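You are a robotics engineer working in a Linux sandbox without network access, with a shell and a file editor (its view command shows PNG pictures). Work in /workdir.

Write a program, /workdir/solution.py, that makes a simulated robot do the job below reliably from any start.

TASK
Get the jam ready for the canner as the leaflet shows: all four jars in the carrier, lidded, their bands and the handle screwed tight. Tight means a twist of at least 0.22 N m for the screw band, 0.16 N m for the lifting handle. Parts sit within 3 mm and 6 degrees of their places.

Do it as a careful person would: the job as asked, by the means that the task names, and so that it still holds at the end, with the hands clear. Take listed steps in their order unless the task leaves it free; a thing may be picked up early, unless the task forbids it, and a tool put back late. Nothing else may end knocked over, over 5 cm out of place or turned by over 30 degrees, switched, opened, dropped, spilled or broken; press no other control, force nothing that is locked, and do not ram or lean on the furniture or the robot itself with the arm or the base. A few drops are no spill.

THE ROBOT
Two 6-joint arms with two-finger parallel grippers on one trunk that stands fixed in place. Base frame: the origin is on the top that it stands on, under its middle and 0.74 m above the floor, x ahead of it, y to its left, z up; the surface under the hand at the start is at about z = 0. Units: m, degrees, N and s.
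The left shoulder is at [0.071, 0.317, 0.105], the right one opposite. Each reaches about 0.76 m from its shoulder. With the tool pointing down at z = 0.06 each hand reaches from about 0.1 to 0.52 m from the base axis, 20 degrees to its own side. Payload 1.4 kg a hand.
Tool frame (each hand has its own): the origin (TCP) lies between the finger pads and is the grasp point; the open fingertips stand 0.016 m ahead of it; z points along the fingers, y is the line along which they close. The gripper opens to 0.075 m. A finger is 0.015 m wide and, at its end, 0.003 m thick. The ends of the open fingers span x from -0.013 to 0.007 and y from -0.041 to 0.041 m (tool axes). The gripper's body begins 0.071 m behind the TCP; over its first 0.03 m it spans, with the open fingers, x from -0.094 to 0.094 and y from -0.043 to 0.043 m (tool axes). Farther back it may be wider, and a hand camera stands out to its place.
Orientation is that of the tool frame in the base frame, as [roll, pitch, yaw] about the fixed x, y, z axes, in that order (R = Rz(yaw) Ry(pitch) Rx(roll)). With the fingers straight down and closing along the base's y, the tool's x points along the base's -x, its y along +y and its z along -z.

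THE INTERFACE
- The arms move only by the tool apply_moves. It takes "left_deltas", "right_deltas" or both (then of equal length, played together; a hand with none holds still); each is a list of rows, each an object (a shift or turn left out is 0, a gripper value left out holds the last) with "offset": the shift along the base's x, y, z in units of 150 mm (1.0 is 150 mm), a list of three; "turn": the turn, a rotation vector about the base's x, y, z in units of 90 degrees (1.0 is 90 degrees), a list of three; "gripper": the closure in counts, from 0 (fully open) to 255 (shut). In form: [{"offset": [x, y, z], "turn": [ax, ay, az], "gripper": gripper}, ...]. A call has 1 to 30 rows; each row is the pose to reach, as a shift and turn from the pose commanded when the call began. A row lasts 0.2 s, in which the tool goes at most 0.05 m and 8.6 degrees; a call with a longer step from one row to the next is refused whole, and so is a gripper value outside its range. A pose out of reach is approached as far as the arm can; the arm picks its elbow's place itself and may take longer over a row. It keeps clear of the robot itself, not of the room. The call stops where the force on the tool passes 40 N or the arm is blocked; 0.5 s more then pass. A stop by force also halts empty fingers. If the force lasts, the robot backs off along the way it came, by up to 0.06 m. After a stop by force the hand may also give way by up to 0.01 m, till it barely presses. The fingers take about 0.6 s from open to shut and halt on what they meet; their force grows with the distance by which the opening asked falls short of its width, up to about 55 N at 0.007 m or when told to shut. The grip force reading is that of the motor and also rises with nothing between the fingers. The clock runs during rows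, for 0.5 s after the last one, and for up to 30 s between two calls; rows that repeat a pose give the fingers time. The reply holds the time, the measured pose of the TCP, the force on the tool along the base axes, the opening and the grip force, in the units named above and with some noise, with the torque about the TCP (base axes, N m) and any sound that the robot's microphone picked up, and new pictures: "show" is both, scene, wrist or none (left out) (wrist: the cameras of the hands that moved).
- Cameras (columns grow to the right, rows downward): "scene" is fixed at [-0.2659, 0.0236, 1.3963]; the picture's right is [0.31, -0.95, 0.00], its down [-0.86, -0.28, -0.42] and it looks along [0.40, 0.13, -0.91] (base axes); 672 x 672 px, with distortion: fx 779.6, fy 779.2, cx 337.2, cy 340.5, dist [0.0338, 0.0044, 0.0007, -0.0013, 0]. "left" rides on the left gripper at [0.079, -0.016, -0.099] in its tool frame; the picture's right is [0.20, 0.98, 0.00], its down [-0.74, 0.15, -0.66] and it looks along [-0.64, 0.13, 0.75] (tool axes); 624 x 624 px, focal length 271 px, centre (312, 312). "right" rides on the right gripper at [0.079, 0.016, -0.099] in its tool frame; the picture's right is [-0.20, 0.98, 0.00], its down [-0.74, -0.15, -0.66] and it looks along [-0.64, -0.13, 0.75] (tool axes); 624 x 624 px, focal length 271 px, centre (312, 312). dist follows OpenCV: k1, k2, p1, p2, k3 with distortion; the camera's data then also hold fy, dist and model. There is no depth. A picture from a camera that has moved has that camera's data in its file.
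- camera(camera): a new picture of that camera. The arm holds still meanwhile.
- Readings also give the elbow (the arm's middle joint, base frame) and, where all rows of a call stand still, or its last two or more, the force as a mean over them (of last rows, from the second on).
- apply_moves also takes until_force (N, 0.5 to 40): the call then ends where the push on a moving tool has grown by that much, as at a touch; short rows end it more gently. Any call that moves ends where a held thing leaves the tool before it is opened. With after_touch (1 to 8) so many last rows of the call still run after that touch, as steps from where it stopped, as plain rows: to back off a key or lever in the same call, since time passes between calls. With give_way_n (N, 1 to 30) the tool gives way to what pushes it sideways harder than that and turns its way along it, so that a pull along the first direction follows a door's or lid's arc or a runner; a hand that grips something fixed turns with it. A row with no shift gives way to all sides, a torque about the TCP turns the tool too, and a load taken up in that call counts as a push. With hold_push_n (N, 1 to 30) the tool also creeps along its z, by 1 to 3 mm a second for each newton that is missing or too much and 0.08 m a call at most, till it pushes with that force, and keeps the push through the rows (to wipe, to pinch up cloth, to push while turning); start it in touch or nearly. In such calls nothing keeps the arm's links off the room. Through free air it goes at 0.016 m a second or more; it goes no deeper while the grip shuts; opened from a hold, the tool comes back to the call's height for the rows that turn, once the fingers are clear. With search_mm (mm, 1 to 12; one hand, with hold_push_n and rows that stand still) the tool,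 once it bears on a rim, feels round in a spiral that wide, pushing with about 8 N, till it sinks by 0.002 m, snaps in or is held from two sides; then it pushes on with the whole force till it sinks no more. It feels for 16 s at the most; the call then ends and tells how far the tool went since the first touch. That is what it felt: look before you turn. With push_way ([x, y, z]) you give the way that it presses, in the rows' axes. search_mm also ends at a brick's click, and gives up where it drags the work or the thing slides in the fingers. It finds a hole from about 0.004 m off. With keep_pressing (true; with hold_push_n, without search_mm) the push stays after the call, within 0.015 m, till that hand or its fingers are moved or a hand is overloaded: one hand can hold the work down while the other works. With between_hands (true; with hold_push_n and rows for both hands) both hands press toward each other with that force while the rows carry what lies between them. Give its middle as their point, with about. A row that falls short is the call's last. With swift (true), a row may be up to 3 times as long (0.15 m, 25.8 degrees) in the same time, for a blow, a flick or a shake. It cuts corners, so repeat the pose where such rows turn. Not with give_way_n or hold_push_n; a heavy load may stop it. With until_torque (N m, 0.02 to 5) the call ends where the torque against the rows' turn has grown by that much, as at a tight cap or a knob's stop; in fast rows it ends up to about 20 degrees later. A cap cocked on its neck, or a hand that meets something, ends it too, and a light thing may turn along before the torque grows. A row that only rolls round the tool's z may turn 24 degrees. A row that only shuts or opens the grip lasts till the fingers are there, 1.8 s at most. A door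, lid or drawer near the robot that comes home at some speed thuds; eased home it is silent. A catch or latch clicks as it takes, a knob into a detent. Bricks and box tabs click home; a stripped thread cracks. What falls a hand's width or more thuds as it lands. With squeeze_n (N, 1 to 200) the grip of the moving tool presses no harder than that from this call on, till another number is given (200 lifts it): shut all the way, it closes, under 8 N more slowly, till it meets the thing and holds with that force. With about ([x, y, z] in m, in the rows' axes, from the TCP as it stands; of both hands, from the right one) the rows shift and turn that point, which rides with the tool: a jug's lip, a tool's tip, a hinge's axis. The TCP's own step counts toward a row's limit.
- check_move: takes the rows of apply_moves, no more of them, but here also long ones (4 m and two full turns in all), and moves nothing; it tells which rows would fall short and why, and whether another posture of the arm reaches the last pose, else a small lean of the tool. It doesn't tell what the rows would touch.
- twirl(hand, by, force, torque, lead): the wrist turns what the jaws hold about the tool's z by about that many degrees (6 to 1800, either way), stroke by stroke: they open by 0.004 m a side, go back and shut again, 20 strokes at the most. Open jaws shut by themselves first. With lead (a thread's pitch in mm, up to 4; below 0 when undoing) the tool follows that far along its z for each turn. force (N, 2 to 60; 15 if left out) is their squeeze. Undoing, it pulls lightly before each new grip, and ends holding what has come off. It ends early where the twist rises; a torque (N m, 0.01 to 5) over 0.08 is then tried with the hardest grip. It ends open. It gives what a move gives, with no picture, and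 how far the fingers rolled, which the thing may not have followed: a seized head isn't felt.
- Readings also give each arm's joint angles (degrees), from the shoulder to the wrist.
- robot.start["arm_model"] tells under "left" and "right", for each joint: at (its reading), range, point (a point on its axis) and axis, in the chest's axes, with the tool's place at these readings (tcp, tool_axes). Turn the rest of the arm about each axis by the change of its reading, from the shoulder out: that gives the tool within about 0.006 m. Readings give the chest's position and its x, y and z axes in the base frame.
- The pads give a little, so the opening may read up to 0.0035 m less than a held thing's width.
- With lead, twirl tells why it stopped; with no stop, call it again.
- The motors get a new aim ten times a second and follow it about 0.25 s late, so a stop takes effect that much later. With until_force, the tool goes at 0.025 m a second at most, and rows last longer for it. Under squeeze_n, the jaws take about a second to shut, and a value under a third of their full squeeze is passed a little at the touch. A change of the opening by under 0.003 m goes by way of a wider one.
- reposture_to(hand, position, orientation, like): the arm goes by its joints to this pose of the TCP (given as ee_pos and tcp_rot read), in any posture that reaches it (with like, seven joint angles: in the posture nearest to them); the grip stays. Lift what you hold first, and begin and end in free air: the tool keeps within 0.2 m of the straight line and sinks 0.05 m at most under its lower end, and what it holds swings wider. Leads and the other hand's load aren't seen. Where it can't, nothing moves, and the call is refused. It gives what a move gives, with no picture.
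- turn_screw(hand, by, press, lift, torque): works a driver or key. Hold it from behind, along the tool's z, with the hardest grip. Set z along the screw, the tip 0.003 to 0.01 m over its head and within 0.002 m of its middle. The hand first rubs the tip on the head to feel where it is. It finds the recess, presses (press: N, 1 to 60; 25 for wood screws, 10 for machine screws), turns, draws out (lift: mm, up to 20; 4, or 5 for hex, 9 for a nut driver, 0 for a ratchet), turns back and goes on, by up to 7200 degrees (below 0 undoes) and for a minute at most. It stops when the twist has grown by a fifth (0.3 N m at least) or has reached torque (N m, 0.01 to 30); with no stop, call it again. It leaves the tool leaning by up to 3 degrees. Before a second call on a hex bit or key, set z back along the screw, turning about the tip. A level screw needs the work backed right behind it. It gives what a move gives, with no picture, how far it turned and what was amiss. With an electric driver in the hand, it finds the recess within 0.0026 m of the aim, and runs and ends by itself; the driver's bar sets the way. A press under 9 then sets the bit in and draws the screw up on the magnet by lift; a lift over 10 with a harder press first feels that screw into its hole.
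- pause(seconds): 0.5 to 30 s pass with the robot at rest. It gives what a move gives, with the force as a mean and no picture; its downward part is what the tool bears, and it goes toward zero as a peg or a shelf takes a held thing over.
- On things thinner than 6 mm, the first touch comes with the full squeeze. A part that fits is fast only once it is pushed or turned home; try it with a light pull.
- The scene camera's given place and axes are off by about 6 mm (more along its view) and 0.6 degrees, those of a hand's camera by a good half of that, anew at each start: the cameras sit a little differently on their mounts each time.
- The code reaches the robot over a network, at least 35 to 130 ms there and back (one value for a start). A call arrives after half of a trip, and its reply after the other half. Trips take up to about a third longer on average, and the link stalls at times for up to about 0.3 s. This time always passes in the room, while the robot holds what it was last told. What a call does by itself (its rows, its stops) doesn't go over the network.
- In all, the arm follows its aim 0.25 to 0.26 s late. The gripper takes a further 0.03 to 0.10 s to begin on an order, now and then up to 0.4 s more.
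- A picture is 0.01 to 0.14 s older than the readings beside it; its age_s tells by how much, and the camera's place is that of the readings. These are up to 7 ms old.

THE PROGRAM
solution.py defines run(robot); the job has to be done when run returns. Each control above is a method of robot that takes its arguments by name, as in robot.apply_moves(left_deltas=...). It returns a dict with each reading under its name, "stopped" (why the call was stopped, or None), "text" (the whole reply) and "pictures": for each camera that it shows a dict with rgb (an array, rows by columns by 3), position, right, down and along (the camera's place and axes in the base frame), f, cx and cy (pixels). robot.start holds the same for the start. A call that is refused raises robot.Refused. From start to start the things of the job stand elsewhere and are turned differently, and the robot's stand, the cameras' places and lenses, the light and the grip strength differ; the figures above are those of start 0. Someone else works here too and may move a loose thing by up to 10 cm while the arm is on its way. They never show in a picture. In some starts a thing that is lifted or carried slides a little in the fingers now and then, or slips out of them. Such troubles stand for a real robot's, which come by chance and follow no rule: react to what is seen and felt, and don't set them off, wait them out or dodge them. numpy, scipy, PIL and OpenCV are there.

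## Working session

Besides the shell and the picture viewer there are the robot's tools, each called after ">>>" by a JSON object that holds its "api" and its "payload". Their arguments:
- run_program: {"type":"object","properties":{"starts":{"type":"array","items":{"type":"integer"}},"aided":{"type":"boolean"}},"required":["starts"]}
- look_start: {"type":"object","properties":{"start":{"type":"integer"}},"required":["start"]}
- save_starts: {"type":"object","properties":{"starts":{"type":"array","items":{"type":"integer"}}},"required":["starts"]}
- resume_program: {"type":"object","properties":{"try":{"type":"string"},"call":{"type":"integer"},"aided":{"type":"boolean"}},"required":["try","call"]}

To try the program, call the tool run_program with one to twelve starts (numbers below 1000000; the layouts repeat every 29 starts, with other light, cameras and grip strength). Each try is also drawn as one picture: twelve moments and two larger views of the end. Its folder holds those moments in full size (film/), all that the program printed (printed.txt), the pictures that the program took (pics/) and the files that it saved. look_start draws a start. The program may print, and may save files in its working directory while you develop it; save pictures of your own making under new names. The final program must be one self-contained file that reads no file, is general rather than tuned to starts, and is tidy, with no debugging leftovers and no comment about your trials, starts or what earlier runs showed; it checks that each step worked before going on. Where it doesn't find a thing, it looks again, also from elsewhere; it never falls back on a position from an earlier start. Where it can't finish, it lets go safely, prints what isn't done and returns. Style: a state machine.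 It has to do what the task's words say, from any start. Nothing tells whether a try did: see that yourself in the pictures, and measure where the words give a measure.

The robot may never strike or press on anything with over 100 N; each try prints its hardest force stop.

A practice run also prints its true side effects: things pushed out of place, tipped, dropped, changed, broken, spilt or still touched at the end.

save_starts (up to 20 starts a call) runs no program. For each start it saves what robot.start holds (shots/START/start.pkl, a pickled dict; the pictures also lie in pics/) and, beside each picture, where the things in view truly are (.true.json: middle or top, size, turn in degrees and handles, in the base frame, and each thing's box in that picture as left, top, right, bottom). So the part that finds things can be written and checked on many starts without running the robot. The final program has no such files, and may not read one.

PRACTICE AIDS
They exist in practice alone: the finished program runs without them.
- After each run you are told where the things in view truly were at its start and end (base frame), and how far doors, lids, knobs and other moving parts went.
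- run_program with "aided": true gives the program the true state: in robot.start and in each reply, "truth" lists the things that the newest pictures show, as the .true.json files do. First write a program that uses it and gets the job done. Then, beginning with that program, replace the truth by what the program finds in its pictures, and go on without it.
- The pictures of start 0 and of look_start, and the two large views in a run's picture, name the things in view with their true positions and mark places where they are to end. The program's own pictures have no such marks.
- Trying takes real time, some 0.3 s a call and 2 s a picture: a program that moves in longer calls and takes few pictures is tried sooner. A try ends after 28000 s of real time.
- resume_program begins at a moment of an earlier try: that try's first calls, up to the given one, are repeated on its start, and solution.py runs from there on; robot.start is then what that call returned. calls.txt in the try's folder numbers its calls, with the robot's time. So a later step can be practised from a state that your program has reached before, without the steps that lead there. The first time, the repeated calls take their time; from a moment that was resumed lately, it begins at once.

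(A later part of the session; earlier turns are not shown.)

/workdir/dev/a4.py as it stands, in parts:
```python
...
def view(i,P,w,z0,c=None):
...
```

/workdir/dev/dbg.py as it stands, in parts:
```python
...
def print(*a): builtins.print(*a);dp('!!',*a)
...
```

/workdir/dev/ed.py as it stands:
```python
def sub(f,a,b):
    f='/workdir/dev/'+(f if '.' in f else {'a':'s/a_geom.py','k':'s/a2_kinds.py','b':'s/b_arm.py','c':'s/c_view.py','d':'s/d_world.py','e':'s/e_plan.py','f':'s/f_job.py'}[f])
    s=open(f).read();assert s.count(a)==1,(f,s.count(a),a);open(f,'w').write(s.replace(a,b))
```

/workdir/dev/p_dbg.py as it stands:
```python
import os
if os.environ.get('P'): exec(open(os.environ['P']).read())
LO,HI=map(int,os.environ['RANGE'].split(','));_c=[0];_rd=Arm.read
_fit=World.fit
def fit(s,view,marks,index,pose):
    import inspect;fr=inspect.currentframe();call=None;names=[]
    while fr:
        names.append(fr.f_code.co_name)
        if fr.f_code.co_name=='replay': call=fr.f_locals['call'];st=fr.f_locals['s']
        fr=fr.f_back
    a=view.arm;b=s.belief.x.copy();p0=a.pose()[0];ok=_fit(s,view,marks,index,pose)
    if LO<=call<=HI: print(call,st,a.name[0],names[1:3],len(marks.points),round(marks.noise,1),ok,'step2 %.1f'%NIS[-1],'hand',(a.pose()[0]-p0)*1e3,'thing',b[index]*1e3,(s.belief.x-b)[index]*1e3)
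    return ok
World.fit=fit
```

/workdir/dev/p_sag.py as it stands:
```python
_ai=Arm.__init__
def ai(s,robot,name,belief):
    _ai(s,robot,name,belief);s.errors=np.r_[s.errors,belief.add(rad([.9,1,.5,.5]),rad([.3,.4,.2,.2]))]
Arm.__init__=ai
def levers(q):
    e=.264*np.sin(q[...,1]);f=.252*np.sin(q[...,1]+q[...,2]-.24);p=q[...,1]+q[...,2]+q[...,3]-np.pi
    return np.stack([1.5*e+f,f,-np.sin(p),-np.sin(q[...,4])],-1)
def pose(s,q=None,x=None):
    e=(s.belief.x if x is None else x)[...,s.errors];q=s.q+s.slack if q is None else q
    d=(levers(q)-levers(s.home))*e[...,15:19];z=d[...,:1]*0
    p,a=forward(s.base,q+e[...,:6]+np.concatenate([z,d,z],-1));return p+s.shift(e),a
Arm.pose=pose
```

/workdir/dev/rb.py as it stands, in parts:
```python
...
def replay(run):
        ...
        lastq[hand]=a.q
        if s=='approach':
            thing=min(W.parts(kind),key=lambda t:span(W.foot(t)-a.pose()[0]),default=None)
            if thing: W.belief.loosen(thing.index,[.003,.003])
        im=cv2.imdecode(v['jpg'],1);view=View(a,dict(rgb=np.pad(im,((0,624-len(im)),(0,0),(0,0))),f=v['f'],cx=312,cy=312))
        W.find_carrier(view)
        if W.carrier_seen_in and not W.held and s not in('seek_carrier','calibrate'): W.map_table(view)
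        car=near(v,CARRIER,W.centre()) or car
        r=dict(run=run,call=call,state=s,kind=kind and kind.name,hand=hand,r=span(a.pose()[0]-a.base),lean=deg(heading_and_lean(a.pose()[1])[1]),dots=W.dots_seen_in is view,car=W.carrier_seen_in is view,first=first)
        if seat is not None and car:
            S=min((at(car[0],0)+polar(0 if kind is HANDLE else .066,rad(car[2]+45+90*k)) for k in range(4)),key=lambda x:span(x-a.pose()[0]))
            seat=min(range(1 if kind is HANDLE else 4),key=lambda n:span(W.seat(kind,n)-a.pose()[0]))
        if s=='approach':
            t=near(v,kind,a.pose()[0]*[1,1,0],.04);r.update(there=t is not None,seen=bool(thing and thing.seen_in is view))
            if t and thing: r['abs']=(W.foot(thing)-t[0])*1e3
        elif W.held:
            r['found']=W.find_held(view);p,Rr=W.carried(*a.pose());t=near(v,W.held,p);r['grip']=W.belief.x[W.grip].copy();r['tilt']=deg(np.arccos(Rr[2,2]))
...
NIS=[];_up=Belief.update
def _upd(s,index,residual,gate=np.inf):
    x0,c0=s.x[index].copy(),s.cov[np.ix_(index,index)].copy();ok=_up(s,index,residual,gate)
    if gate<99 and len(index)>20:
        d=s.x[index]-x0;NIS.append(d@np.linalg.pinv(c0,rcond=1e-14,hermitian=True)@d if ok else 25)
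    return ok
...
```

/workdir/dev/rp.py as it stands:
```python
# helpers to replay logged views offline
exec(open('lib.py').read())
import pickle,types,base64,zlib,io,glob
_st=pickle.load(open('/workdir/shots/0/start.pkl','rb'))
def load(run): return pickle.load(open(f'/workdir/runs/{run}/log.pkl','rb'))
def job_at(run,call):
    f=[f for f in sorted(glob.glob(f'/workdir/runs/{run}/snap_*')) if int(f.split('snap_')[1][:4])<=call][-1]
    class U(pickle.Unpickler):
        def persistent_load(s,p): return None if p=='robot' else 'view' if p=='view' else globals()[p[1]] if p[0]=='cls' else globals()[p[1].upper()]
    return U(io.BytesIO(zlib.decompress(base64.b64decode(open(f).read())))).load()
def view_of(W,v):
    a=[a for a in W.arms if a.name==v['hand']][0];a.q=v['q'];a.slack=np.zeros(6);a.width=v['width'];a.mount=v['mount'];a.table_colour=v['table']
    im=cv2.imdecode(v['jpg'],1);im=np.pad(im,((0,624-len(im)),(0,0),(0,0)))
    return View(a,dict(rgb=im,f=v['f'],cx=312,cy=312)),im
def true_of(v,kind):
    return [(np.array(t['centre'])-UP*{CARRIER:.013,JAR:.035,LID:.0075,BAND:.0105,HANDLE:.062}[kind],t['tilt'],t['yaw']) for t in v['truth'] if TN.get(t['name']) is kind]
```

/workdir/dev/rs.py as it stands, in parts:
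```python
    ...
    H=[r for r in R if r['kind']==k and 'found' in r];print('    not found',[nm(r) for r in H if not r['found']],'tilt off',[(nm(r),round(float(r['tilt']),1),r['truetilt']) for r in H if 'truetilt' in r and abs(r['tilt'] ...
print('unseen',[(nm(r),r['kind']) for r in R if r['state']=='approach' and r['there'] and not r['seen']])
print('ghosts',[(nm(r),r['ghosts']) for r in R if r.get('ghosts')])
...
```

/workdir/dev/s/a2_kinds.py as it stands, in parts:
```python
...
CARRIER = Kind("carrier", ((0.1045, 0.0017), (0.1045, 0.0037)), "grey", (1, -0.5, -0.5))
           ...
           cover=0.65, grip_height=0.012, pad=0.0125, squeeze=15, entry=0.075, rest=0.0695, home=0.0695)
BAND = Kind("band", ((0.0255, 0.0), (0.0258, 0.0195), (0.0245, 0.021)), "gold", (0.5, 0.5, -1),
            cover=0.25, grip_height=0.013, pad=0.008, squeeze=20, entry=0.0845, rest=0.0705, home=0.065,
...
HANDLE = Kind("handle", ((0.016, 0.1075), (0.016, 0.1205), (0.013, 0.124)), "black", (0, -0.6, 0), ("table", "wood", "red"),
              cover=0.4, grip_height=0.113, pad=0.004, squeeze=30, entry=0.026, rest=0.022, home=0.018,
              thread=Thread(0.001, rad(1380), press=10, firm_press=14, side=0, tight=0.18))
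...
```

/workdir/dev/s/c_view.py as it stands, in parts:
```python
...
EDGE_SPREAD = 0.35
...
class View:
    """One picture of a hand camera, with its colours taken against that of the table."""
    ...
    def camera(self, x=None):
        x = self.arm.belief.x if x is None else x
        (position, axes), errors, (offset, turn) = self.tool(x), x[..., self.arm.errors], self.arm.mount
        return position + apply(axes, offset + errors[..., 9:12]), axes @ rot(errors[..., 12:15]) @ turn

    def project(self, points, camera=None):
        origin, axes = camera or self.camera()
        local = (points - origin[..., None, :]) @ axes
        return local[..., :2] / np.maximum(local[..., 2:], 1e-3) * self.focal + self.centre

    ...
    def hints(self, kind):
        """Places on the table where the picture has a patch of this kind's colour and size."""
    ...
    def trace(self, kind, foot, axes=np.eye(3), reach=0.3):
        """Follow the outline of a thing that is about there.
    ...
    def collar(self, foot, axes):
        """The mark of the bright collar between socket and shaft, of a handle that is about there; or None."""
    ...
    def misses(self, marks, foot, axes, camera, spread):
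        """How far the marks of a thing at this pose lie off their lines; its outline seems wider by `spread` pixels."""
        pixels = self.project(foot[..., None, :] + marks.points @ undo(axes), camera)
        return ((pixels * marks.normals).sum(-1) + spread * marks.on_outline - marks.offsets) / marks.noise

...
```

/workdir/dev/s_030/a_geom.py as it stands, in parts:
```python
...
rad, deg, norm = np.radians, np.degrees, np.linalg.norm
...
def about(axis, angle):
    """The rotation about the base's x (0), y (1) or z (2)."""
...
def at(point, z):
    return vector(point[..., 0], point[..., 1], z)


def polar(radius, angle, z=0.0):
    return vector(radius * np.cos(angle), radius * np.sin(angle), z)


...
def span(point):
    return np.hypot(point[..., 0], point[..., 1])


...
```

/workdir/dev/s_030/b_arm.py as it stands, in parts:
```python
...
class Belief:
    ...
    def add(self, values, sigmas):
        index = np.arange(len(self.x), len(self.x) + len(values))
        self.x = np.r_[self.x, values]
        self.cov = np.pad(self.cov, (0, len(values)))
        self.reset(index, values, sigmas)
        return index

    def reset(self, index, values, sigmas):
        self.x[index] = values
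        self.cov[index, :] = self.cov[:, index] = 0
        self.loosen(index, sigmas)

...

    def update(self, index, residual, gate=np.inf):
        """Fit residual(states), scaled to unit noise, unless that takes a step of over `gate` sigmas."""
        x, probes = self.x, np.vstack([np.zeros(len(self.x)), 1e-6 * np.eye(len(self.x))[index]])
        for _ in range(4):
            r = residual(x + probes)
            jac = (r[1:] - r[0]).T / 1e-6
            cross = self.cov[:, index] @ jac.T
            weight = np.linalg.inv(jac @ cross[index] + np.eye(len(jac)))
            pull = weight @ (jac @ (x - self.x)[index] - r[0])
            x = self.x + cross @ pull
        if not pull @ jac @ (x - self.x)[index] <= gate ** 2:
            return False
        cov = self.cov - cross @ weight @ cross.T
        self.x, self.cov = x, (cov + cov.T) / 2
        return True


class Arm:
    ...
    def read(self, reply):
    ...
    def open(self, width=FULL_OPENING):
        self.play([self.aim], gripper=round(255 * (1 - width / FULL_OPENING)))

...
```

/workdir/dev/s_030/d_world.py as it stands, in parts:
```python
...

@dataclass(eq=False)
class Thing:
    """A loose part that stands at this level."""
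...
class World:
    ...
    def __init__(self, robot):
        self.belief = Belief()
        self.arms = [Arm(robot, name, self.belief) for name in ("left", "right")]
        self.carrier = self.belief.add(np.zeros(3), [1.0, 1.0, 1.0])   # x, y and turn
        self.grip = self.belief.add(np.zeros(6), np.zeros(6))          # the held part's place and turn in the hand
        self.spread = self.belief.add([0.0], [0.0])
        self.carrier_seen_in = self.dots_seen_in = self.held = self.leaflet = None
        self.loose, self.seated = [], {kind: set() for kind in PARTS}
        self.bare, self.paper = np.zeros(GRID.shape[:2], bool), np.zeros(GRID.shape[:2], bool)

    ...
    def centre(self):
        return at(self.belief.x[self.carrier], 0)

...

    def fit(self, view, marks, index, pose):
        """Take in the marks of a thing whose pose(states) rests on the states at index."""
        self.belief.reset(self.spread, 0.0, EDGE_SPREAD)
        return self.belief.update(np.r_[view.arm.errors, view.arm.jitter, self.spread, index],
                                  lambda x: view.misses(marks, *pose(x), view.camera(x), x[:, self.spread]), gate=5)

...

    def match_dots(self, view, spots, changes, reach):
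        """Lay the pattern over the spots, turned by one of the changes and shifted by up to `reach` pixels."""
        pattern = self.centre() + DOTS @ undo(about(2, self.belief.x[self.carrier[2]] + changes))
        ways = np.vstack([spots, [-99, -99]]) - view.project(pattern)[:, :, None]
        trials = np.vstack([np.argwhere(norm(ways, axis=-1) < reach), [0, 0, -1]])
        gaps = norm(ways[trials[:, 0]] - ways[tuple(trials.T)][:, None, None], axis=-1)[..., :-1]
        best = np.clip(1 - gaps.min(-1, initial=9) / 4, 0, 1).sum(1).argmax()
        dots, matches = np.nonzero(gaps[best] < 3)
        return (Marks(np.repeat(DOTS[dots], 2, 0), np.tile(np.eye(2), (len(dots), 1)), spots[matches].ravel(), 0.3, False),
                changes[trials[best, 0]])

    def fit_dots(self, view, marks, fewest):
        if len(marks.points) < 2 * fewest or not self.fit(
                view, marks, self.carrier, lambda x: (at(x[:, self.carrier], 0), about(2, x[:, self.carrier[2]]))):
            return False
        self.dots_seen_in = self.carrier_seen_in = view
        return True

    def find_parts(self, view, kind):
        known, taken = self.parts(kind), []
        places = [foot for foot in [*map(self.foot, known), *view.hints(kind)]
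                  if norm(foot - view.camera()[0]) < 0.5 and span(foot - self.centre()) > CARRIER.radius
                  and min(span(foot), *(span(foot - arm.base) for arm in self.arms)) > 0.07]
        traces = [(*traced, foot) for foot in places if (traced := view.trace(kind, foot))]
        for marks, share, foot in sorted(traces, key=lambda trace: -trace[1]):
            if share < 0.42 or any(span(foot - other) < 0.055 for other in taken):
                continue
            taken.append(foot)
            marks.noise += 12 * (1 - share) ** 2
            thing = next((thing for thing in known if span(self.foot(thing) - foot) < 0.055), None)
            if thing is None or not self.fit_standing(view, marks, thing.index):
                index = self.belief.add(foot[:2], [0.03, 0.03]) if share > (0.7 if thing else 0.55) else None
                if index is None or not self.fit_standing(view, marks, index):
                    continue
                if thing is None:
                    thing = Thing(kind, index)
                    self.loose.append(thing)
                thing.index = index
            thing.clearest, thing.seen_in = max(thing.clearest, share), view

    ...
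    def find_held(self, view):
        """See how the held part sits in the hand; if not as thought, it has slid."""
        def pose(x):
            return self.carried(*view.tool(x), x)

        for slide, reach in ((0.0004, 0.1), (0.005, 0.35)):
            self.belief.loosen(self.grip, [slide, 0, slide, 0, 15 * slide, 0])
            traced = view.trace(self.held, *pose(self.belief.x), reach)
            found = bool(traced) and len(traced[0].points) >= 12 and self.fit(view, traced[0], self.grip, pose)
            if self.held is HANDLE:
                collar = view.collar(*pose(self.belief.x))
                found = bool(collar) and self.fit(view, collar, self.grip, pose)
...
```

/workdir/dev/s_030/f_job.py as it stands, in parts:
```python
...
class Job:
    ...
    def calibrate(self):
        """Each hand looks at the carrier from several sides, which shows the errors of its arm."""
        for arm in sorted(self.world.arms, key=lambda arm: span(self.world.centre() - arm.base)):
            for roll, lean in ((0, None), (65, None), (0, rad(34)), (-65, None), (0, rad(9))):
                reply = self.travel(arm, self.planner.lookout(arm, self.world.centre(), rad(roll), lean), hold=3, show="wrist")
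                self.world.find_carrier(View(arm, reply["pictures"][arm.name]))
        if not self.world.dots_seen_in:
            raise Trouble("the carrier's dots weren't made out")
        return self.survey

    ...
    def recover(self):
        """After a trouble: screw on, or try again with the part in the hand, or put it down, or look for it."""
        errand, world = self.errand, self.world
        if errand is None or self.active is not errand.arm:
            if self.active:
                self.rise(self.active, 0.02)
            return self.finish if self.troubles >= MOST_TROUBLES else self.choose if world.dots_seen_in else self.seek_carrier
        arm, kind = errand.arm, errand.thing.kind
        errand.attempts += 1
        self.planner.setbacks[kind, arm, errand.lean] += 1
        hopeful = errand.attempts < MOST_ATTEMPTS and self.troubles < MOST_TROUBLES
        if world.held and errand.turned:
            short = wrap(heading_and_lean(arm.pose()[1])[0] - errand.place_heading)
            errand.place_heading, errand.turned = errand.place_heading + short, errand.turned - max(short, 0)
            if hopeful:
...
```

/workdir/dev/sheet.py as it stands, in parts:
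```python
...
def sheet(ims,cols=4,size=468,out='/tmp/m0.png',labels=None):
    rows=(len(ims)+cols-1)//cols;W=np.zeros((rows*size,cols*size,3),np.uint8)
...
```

View /tmp/m0.png

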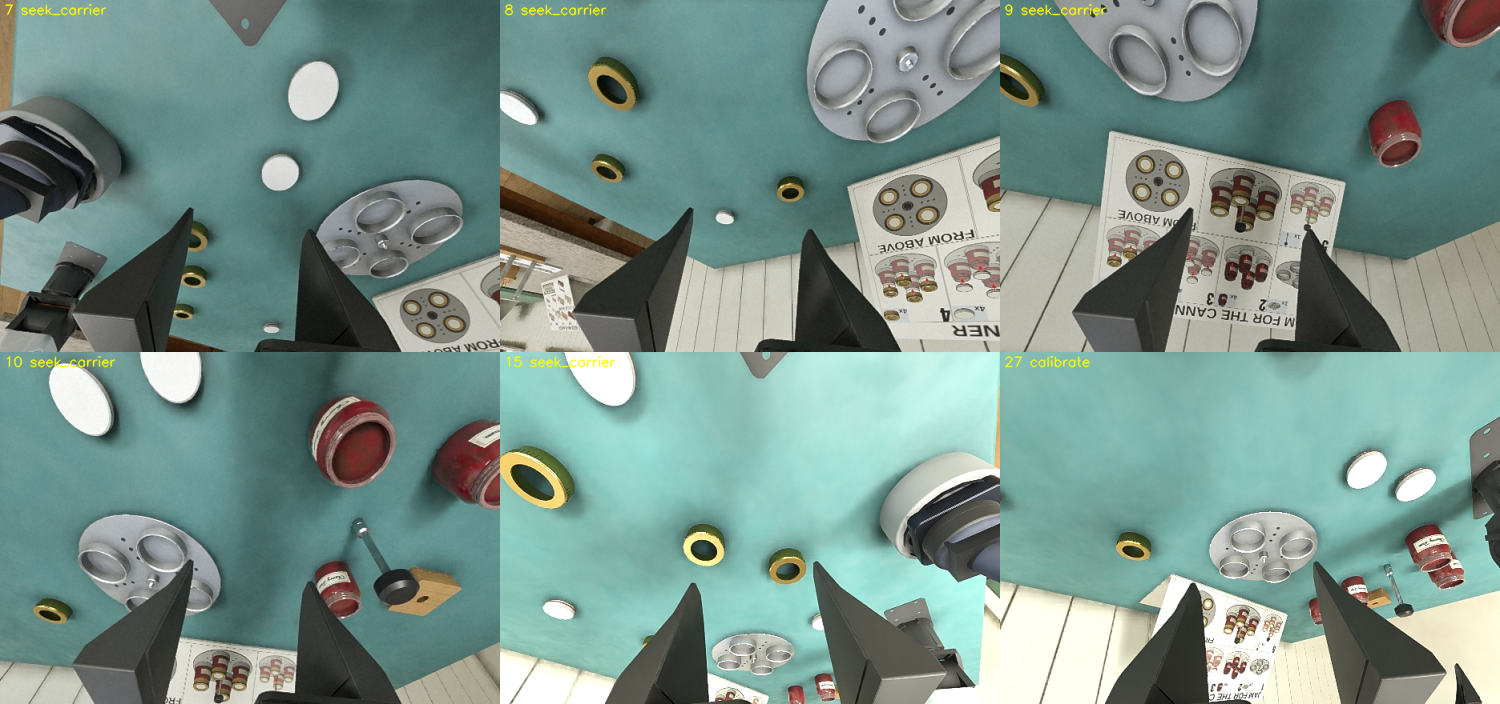

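```bash
cd /workdir/dev; python - <<'E'
from ed import sub
sub('b','''    def update(self, index, residual, gate=np.inf):
        """Fit residual(states), scaled to unit noise, unless that takes a step of over `gate` sigmas."""
        x, probes = self.x, np.vstack([np.zeros(len(self.x)), 1e-6 * np.eye(len(self.x))[index]])
        for _ in range(4):
            r = residual(x + probes)
            jac = (r[1:] - r[0]).T / 1e-6
            cross = self.cov[:, index] @ jac.T
''','''    def update(self, index, residual, gate=np.inf, play=0.0):
        """Fit residual(states), scaled to unit noise, unless that takes a step of over `gate` sigmas.

        With play, the states may have changed by that much since they were last fitted.
        """
        x, cov, probes = self.x, self.cov.copy(), np.vstack([np.zeros(len(self.x)), 1e-6 * np.eye(len(self.x))[index]])
        cov[index, index] += np.square(play)
        for _ in range(4):
            r = residual(x + probes)
            jac = (r[1:] - r[0]).T / 1e-6
            cross = cov[:, index] @ jac.T
''')
sub('b','''        cov = self.cov - cross @ weight @ cross.T
''','''        cov -= cross @ weight @ cross.T
''')
s=open('s/d_world.py').read()
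a=s.index('    def fit(self');b=s.index('    def match_dots')
s=s[:a]+'''    def fit(self, view, marks, index, pose, play=None):
        """Take in the marks of a thing whose pose(states) rests on the states at index.

        With play they are beyond doubt: if they don't fit, the thing has crept by that much or the arm is a little off.
        """
        def residual(x):
            return view.misses(marks, *pose(x), view.camera(x), x[:, self.spread])

        self.belief.reset(self.spread, 0.0, EDGE_SPREAD)
        index = np.r_[view.arm.errors, view.arm.jitter, self.spread, index]
        return (self.belief.update(index, residual, gate=5) or play is not None
                and self.belief.update(index, residual, gate=4, play=np.r_[ARM_PLAY, np.zeros(6), EDGE_SPREAD, play]))

    def fit_standing(self, view, marks, index, play=None):
        return self.fit(view, marks, index, lambda x: (at(x[:, index], 0), np.eye(3)), play)

    def find_carrier(self, view):
        """By its dots if this arm has found them there before; else by its outline first."""
        spots = view.spots()
        if view.arm in self.attuned and self.fit_dots(view, self.match_dots(view, spots, np.zeros(1), 14)[0], 3):
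            return
        known = [self.centre()] if self.carrier_seen_in else []
        traces = [(*traced, foot) for foot in known + list(view.hints(CARRIER)) if (traced := view.trace(CARRIER, foot))]
        if not traces:
            return
        marks, share, foot = max(traces, key=lambda trace: trace[1])
        if not (known and share > 0.25 and self.fit_standing(view, marks, self.carrier[:2], CREEP[:2] if share > 0.5 else None)):
            if share < 0.5:
                return
            self.belief.reset(self.carrier, np.r_[foot[:2], self.belief.x[self.carrier[2]]], [0.05, 0.05, 1.0])
            self.fit_standing(view, marks, self.carrier[:2])
            self.attuned.clear()
        self.carrier_seen_in = view
        marks, change = self.match_dots(view, spots, rad(np.arange(-45, 45, 0.5)), 3)
        if len(marks.points) >= 2 * 5:
            if not self.attuned:
                self.belief.reset(self.carrier[2:], self.belief.x[self.carrier[2]] + change, rad(30))
            self.fit_dots(view, marks, 5)

'''+s[b:]
open('s/d_world.py','w').write(s)
sub('d','''        best = np.clip(1 - gaps.min(-1, initial=9) / 4, 0, 1).sum(1).argmax()''',
'''        best = (np.clip(1 - gaps.min(-1, initial=9) / 4, 0, 1).sum(1) - norm(ways[tuple(trials.T)], axis=1) / 30).argmax()''')
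sub('d','''        if len(marks.points) < 2 * fewest or not self.fit(
                view, marks, self.carrier, lambda x: (at(x[:, self.carrier], 0), about(2, x[:, self.carrier[2]]))):
            return False
        self.dots_seen_in = self.carrier_seen_in = view
        return True''','''        def pose(x):
            return at(x[:, self.carrier], 0), about(2, x[:, self.carrier[2]])

        count = len(marks.points) // 2
        if count < fewest or not self.fit(view, marks, self.carrier, pose, CREEP if count >= 5 else None):
            return False
        self.attuned.add(view.arm)
        self.carrier_seen_in = view
        return True''')
sub('d','''        self.carrier_seen_in = self.dots_seen_in = self.held = self.leaflet = None
''','''        self.carrier_seen_in = self.held = self.leaflet = None
        self.attuned = set()    # the arms that have seen the carrier's dots
''')
sub('d','''@dataclass(eq=False)
class Thing:''','''CREEP = np.array([0.002, 0.002, rad(1.5)])    # how far the carrier may shift and turn under the work
ARM_PLAY = np.r_[rad([0.05, 0.1, 0.1, 0.2, 0.2, 0.2]), [0.0015] * 3, np.zeros(6)]


@dataclass(eq=False)
class Thing:''')
sub('d','''                if index is None or not self.fit_standing(view, marks, index):''','''                if index is None or not self.fit_standing(view, marks, index, np.zeros(2) if thing else None):''')
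sub('f','if not self.world.dots_seen_in:','if not self.world.attuned:')
sub('f','self.choose if world.dots_seen_in else','self.choose if world.attuned else')
sub('k','''((0.0255, 0.0), (0.0258, 0.0195), (0.0245, 0.021))''','''((0.0256, 0.0002), (0.026, 0.0197), (0.0254, 0.021))''')
sub('rb.py','''def _upd(s,index,residual,gate=np.inf):
    x0,c0=s.x[index].copy(),s.cov[np.ix_(index,index)].copy();ok=_up(s,index,residual,gate)
    if gate<99 and len(index)>20:''','''def _upd(s,index,residual,gate=np.inf,play=0.):
    x0,c0=s.x[index].copy(),s.cov[np.ix_(index,index)].copy();ok=_up(s,index,residual,gate,play)
    if gate==5:''')
sub('rb.py','dots=W.dots_seen_in is view,','dots=0,')
sub('rs.py',"print('unseen'","print('no carrier',[nm(r) for r in R if 'rel' in r and not r['car']])\nprint('unseen'")
s=open('p_dbg.py').read().replace('index,pose)','index,pose,play=None)').replace('_fit(s,view,marks,index,pose,play=None)','_fit(s,view,marks,index,pose,play)');open('p_dbg.py','w').write(s)
open('p_sag.py','a').write("ARM_PLAY=np.r_[ARM_PLAY,0,0,0,0]\n")
E
python rb.py base all | cut -c1-500; python rb.py sag all p_sag.py | cut -c1-500
```

```text
jar 49 mean [ 0.1  0.3 -0.3] sd [0.9 0.6 1.1] rms xy 1.17 worst [('0:106', 4.6), ('1:98', 1.8), ('8:114', 1.8), ('1:63', 1.7), ('1:78', 1.7)]
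    not found [] tilt off [('1:98', 5.2, 1), ('11:96', 4.9, 1)]
lid 48 mean [-0.4 -0.   0.2] sd [1.2 0.8 1.2] rms xy 1.52 worst [('6:184', 3.3), ('1:154', 3.2), ('4:180', 3.1), ('5:157', 3.0), ('2:135', 2.5)]
    not found ['3:181'] tilt off []
band 40 mean [ 1.   0.1 -0.7] sd [0.8 0.6 1. ] rms xy 1.42 worst [('3:244', 2.7), ('6:307', 2.7), ('6:427', 2.5), ('6:438', 2.3), ('7:337', 2.0)]
    not found ['7:436', '7:438'] tilt off [('7:436', 0.4, 12), ('7:438', 1.1, 89)]
handle 8 mean [ 0.6  0.2 -0.1] sd [1.3 0.3 1. ] rms xy 1.44 worst [('3:435', 2.8), ('1:449', 2.0), ('0:482', 1.3), ('10:421', 1.0), ('2:465', 0.9)]
    not found [] tilt off [('2:446', 1.5, 4), ('2:455', 1.1, 4), ('2:465', 0.7, 4), ('2:471', 1.1, 4), ('2:481', 1.7, 5), ('2:483', 1.1, 4)]
no carrier ['2:446', '2:471']
unseen [('8:267', 'band')]
ghosts [('1:233', [('lid', array([233., 224.]))]), ('2:506', [('handle', array([182.,  12.]))]), ('2:531', [('handle', array([181.,  14.]))]), ('2:556', [('handle', array([183.,  13.]))])]
check alarms [('1:231', 'band', True, True, 0), ('1:233', 'band', True, True, 0), ('1:234', 'band', True, True, 0), ('1:254', 'band', True, True, 0), ('1:550', 'handle', True, True, 0), ('2:302', 'band', True, True, 0), ('2:372', 'band', True, True, 0), ('3:189', 'lid', True, False, 10), ('3:535', 'handle', True, True, 0), ('6:196', 'lid', True, False, 12), ('6:344', 'band', False, False, 0), ('6:346', 'band', False, True, 0), ('6:347', 'band', False, False, 0), ('9:261', 'band', True, True, 0),
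fits 2524 mean step^2 4.37 gated 64
errors mean [-0.   0.6 -0.1  0.8  0.2 -0.4  0.8 -0.2 -0.5  2.4  0.1 -0.7  0.  -0.1  0. ] 
 sd [0.5 0.3 0.4 2.2 1.5 2.1 1.5 1.1 1.7 2.3 2.  3.2 0.3 0.2 0.3]
grip [0.1 0.  0.3] [1.4 0.1 1.5]
jar 49 mean [ 0.1  0.3 -0.3] sd [0.9 0.6 1.1] rms xy 1.13 worst [('0:106', 4.6), ('1:98', 1.8), ('1:63', 1.7), ('1:78', 1.7), ('0:101', 1.5)]
    not found [] tilt off [('1:98', 5.2, 1), ('11:96', 6.4, 1)]
lid 48 mean [-0.4 -0.1  0.3] sd [1.1 0.7 1.2] rms xy 1.40 worst [('5:157', 3.0), ('6:184', 2.9), ('1:154', 2.8), ('4:180', 2.8), ('8:146', 2.3)]
    not found ['3:181'] tilt off []
band 40 mean [ 1.1  0.  -0.5] sd [0.7 0.6 0.9] rms xy 1.42 worst [('3:244', 2.8), ('6:307', 2.6), ('6:438', 2.4), ('6:427', 2.1), ('1:401', 2.0)]
    not found ['7:438'] tilt off [('7:436', 2.5, 12), ('7:438', 2.9, 89)]
handle 8 mean [0.6 0.2 0.1] sd [1.3 0.3 1.1] rms xy 1.48 worst [('3:435', 2.8), ('1:449', 2.0), ('0:482', 1.5), ('10:421', 1.3), ('2:456', 0.9)]
    not found [] tilt off [('2:446', 1.4, 4), ('2:455', 1.1, 4), ('2:465', 0.8, 4), ('2:471', 1.1, 4), ('2:481', 1.8, 5), ('2:483', 1.1, 4)]
no carrier ['2:446', '2:471']
unseen [('8:267', 'band')]
ghosts [('1:233', [('lid', array([233., 223.]))]), ('2:204', [('lid', array([ 398., -323.]))]), ('2:325', [('lid', array([ 392., -310.]))]), ('2:326', [('lid', array([ 394., -311.]))]), ('2:506', [('handle', array([183.,  10.]))]), ('2:531', [('handle', array([182.,  11.]))]), ('2:556', [('handle', array([183.,  11.]))]), ('6:364', [('handle', array([177.,  34.]))])]
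check alarms [('1:231', 'band', True, True, 0), ('1:233', 'band', True, True, 0), ('1:234', 'band', True, True, 0), ('1:254', 'band', True, True, 0), ('1:550', 'handle', True, True, 0), ('2:302', 'band', True, True, 0), ('2:372', 'band', True, True, 0), ('3:189', 'lid', True, False, 10), ('3:535', 'handle', True, True, 0), ('6:196', 'lid', True, False, 12), ('6:346', 'band', False, False, 0), ('6:347', 'band', False, False, 0), ('9:205', 'lid', True, True, 0), ('9:261', 'band', True, True, 0), (
fits 2532 mean step^2 4.25 gated 69
errors mean [ 0.1  0.4  0.3  0.7  0.2 -0.4  1.  -0.3  1.2  2.   0.1  1.3  0.  -0.1  0.   0.8  1.   0.5  0.5] 
 sd [0.5 0.2 0.4 2.2 1.5 2.1 1.9 0.9 1.9 2.4 2.1 3.  0.3 0.2 0.3 0.3 0.2 0.2 0.1]
grip [-0.3  0.   2. ] [1.5 0.1 1.8]
```

```bash
cd /workdir/dev; python - <<'E'
from ed import sub
sub('k','''((0.0256, 0.0002), (0.026, 0.0197), (0.0254, 0.021))''','''((0.0255, 0.0), (0.0258, 0.0195), (0.0245, 0.021))''')
E
cat > p_held.py <<'E'
# save crops of find_held's traces for chosen calls
import os,inspect
WANT=os.environ['WANT'].split(',');_tr=View.trace;_col=View.collar
def where():
    fr=inspect.currentframe();n=[]
    while fr:
        n.append(fr.f_code.co_name)
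        if fr.f_code.co_name=='replay': return fr.f_locals['run'][9:]+':'+str(fr.f_locals['call']),n,fr.f_locals['im'],fr.f_locals['W']
        fr=fr.f_back
def trace(s,kind,foot,axes=np.eye(3),reach=.3):
    t=_tr(s,kind,foot,axes,reach);w,n,im,W=where()
    if w in WANT and ('find_held' in n or 'measure' in n or 'find_parts' in n and span(foot-s.arm.pose()[0])<.05):
        p=s.project((foot+axes[:,2]*kind.height*.55)[None])[0];h=100;x0,y0=(p-h).astype(int);k=2.25
        big=cv2.resize(np.pad(im,((300,300),(300,300),(0,0)))[y0+300:y0+300+2*h,x0+300:x0+300+2*h],(450,450),interpolation=cv2.INTER_CUBIC)
        P=s.project(foot+np.vstack([polar(r,np.arange(96)*np.pi/48,z) for r,z in kind.rings])@axes.T)
        cv2.polylines(big,[cv2.convexHull(np.int32((P-[x0,y0]+.5)*k))],True,(255,255,0),1)
        if t:
            m=t[0];px=s.project(foot+m.points@axes.T);px=px+m.normals*(m.offsets-(px*m.normals).sum(1))[:,None]
            for q in px: cv2.circle(big,tuple(((q-[x0,y0]+.5)*k).astype(int)),2,(255,0,255),-1)
        if kind is HANDLE and (c:=s.collar(foot,axes)): cv2.circle(big,tuple(((c.offsets-[x0,y0]+.5)*k).astype(int)),3,(0,255,0),-1)
        cv2.putText(big,f'{w} {n[2]} {reach} n{t and len(t[0].points)} {t and round(t[1],2)}',(3,14),0,.5,(255,255,0),1,cv2.LINE_AA)
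        cv2.imwrite(f"/tmp/h/{int(w.split(':')[0]):02d}_{int(w.split(':')[1]):04d}_{len(os.listdir('/tmp/h')):03d}.png",big)
    return t
View.trace=trace
E
cat > held.sh <<'E'
#!/bin/bash
# held.sh start:call,... [cols]
rm -rf /tmp/h; mkdir /tmp/h; runs=$(echo $1 | tr ',' '\n' | cut -d: -f1 | sort -un | sed "s/^/${RUN:-024}_start/" | paste -sd,)
WANT=$1 python rb.py x $runs p_held.py | cut -c1-300
python -c "
import glob,cv2;from sheet import sheet
sheet([cv2.imread(f) for f in sorted(glob.glob('/tmp/h/*'))],${2:-4},450)"
E
chmod +x held.sh; ./held.sh 0:100,0:101,0:105,0:106,1:97,1:98,11:95,11:96,3:181,6:184
```

```text
jar 21 mean [ 0.4  0.3 -0.3] sd [1.1 0.8 1.5] rms xy 1.48 worst [('0:106', 4.6), ('1:98', 1.8), ('1:78', 1.8), ('1:63', 1.7), ('11:79', 1.6)]
    not found [] tilt off [('1:98', 5.3, 1), ('11:96', 6.2, 1)]
lid 20 mean [-0.3 -0.3  0.2] sd [1.3 0.8 1.3] rms xy 1.59 worst [('1:154', 3.2), ('6:184', 3.2), ('1:172', 2.5), ('3:181', 2.2), ('1:117', 2.0)]
    not found ['3:181'] tilt off []
band 20 mean [ 0.7  0.1 -0.1] sd [1.  0.6 1.1] rms xy 1.34 worst [('3:244', 2.6), ('6:307', 2.1), ('6:427', 1.9), ('1:193', 1.7), ('6:438', 1.7)]
    not found [] tilt off []
handle 3 mean [ 2.1  0.1 -1. ] sd [0.6 0.6 0.2] rms xy 2.25 worst [('3:435', 3.0), ('1:449', 2.0), ('0:482', 1.4)]
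    not found [] tilt off []
no carrier []
unseen []
ghosts [('1:233', [('lid', array([233., 224.]))]), ('6:364', [('handle', array([177.,  34.]))])]
check alarms [('1:231', 'band', True, True, 0), ('1:233', 'band', True, True, 0), ('1:234', 'band', True, True, 0), ('1:550', 'handle', True, True, 0), ('3:189', 'lid', True, False, 10), ('3:535', 'handle', True, True, 0), ('6:196', 'lid', True, False, 12), ('6:344', 'band', False, False, 0), ('6:34
fits 1035 mean step^2 4.41 gated 26
errors mean [ 0.   0.5 -0.   1.2 -0.2  0.4  1.2 -0.  -1.   1.8  0.3 -1.3 -0.1 -0.1  0.1] 
 sd [0.4 0.3 0.4 1.4 1.6 1.8 1.8 1.1 1.7 2.  2.2 2.8 0.3 0.3 0.3]
grip [0.2 0.  0.1] [1.  0.1 1.5]
```

View /tmp/m0.png

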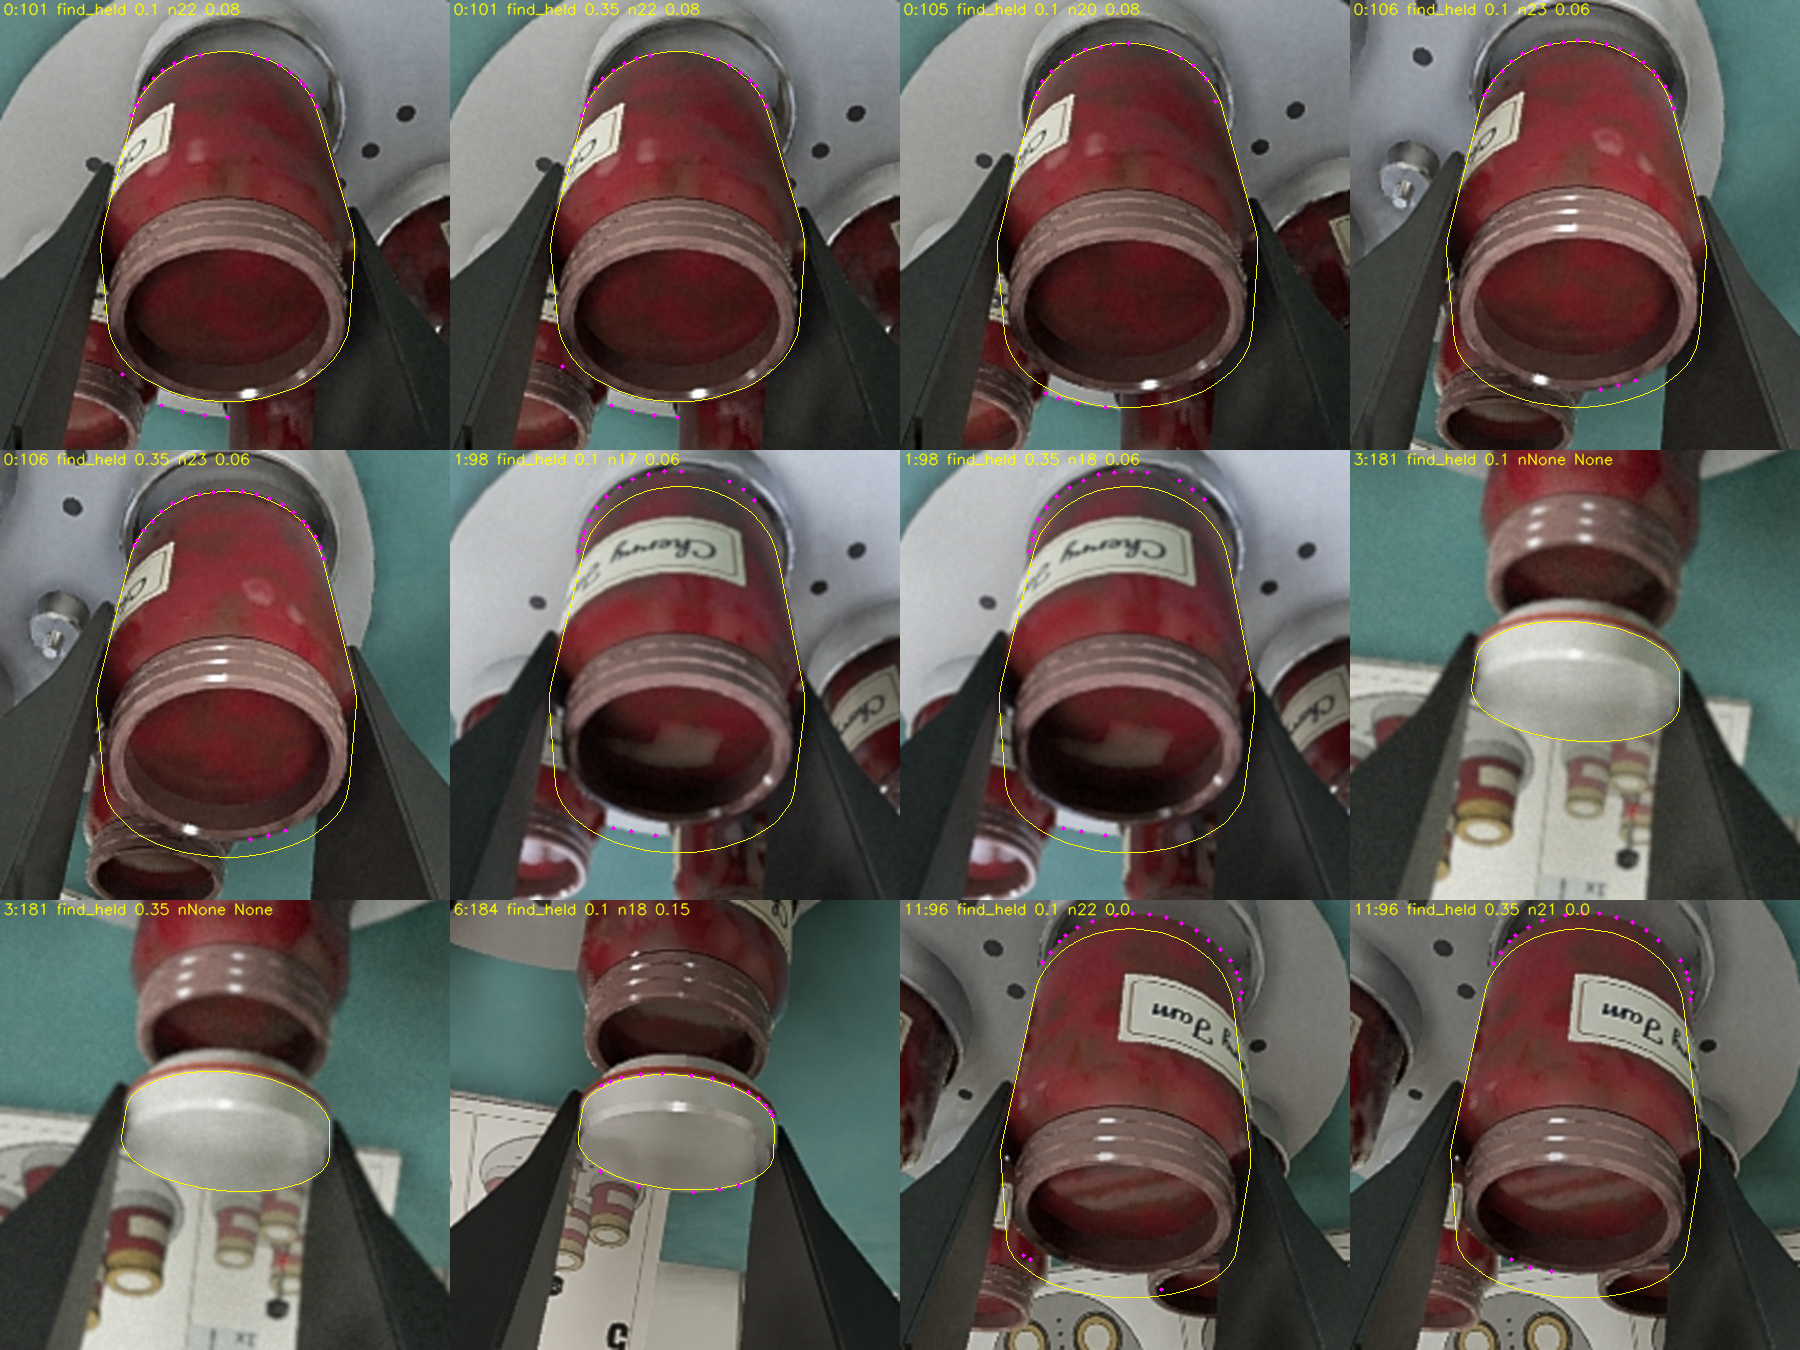

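```bash
cd /workdir/dev; grep -n -A42 '=== handle' ../runs/024_start2/out.txt | cut -c1-210 | head -60; ./held.sh 2:439,2:440,2:444,2:446,2:455,2:456,2:471,2:483 5 | head -3
```

```text
221:[437 1058s] choose === handle left lean 29 from [562.1 392.4] r511 roll 0 to 0 [384.4 201.2] r339 roll 0 stroke [ 90. -80.] cost -0.2
222-[440 1068s] approach seen-true [-8.4 -1.   0. ]
223-     settle [5.  1.8 2.1] -> [-0.6  0.6 -0.2] [ 0.1 -0.1 -0.3] 1
224-     settle [-0.9 -0.1 -1. ] -> [-0.9 -0.1 -1. ] [-0.4  0.3  0.3] 0
225-[443 1074s] grasp 
226-[444 1076s] lift w 0.0311 grip [-4.   0.1  5. ] tilt [-0.6 -3.3] sd [0.6 0.2 0.7] held True abs [ 0.4  2.1 -0.9] truetilt 1
227-[446 1082s] carry w 0.0311 grip [-3.6  0.2  4.4] tilt [-0.6 -3.2] sd [0.5 0.1 0.7] held True REL [-0.8  1.7  1.4] dots False car False truetilt 4
228-     settle [-1.9  0.7 -1.5] -> [-0.6 -0.1 -1.6] [ 0.5  0.4 -0.6] 5
229-!! place: the handle doesn't go in
230-[455 1098s] recover -> carry
231-[456 1103s] carry w 0.0311 grip [-3.3  0.1  4.1] tilt [-0.6 -2.8] sd [0.5 0.1 0.7] held True REL [-1.6 -0.1  0.4] dots True car True truetilt 3
232-     settle [-1.3  0.6 -3.3] -> [-0.4 -0.3 -2.1] [-0.2 -0.   2.3] 3
233-!! place: the handle doesn't go in
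234-[463 1115s] recover -> carry
235-[465 1121s] carry w 0.0311 grip [-3.2  0.2  4.1] tilt [-0.5 -2.8] sd [0.5 0.1 0.7] held True REL [-0.5  1.5  0.7] dots True car True truetilt 4
236-     settle [-1.1  0.1 -0.9] -> [-0.2  0.  -1.3] [ 0.5 -0.2 -1.2] 1
237-!! place: the handle doesn't go in
238-[470 1129s] recover -> carry
239-[471 1134s] carry w 0.0311 grip [-3.4  0.2  4.3] tilt [-0.5 -2.6] sd [0.5 0.1 0.6] held True REL [-1.4  1.   0.7] dots False car False truetilt 4
240-     settle [-1.6  0.5 -3.8] -> [ 0.7 -0.5 -1.1] [ 0.3 -0.3 -0.8] 6
241-!! place: the handle doesn't go in
242-[481 1151s] recover -> carry
243-[483 1158s] carry w 0.0311 grip [-3.1  0.2  3.8] tilt [-0.4 -1.2] sd [0.4 0.1 0.6] held True abs [-3.6 -1.6  0.3] truetilt 4
244-     settle [-0.8  0.3 -0.5] -> [-0.8  0.3 -0.5] [ 0.6  0.4 -0.1] 0
245-[486 1162s] place off [-2.6  3.1  0.3] F [ 1.  -1.2  5.7] -> release
246-[488 1165s] release 
247-[489 1167s] check 
248-[489 1167s] choose 
249-[506 1237s] survey 
250-   l [ 0.2  0.6 -0.9  3.6  1.2 -5.8] [-1.7  0.5  0.1  3.6 -4.  -5.2] sd [0.3 0.1 0.1 0.1 0.1 0.2] [2.6 2.2 1.  0.2 0.3 0.3]
251-   r [ 0.2  0.7 -0.2 -2.3  0.7 -2.3] [ 2.1 -2.  -0.7  7.8  2.9 -2.4] sd [0.3 0.1 0.2 0.2 0.1 0.3] [2.6 2.3 1.  0.5 0.5 0.7]
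252-   missing 0 n 1 C [384.4 201.3   0. ] leaflet (array([600., 136.,   0.]), np.float64(-5.0))
253:[506 1237s] choose === handle left lean 15 from [182.5  11. ] r314 roll 30 to 0 [384.4 201.3] r339 roll 50 stroke [ 90. -90.] cost -0.3
254-!! approach: the handle isn't where it was
255-[514 1264s] recover -> choose
256-[514 1264s] choose 
257-[531 1333s] survey 
258-   l [ 0.2  0.6 -0.8  3.6  1.2 -5.8] [-1.2  1.3 -0.1  3.5 -4.  -5.2] sd [0.3 0.1 0.1 0.1 0.  0.2] [2.6 2.2 1.  0.2 0.3 0.3]
259-   r [ 0.2  0.7 -0.  -2.4  0.7 -2.3] [ 2.6 -1.4 -0.4  7.8  2.9 -2.3] sd [0.3 0.1 0.2 0.2 0.1 0.3] [2.6 2.4 1.1 0.4 0.5 0.7]
260-   missing 0 n 1 C [384.5 201.3   0. ] leaflet (array([600., 136.,   0.]), np.float64(-5.0))
261:[531 1333s] choose === handle left lean 22 from [181.3  11.8] r313 roll -50 to 0 [384.5 201.3] r339 roll -50 stroke [ 90. -90.] cost -0.2
262-!! approach: the handle isn't where it was
263-[539 1360s] recover -> choose
264-[539 1360s] choose 
265-[584 1547s] survey 
266-   l [ 0.1  0.6 -0.8  3.5  1.2 -5.8] [-1.9  0.7 -1.   3.5 -4.  -5.1] sd [0.3 0.1 0.1 0.1 0.  0.2] [2.6 2.2 0.8 0.2 0.3 0.3]
267-   r [ 0.2  0.7  0.  -2.5  0.8 -2.4] [ 2.7 -1.1 -0.6  7.8  2.9 -2.2] sd [0.3 0.1 0.2 0.2 0.1 0.3] [2.7 2.3 1.3 0.4 0.5 0.7]
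268-   missing 1 n 0 C [384.6 201.2   0. ] leaflet (array([600., 136.,   0.]), np.float64(-5.0))
269-!! No handle is in sight and within reach.
270-[584 1547s] choose 
271-[585 1552s] finish 
272-!! Not in place: 1 handle(s)
273-END calls 585 time 1552.0 cpu 127.626226812
jar 4 mean [-0.1  0.3 -0.1] sd [0.3 0.5 0.4] rms xy 0.66 worst [('2:63', 1.1), ('2:46', 0.5), ('2:79', 0.3), ('2:93', 0.2)]
    not found [] tilt off []
lid 4 mean [ 0.8  0.4 -0.4] sd [0.8 0.5 0.7] rms xy 1.34 worst [('2:135', 2.3), ('2:156', 1.1), ('2:113', 0.8), ('2:194', 0.2)]
```

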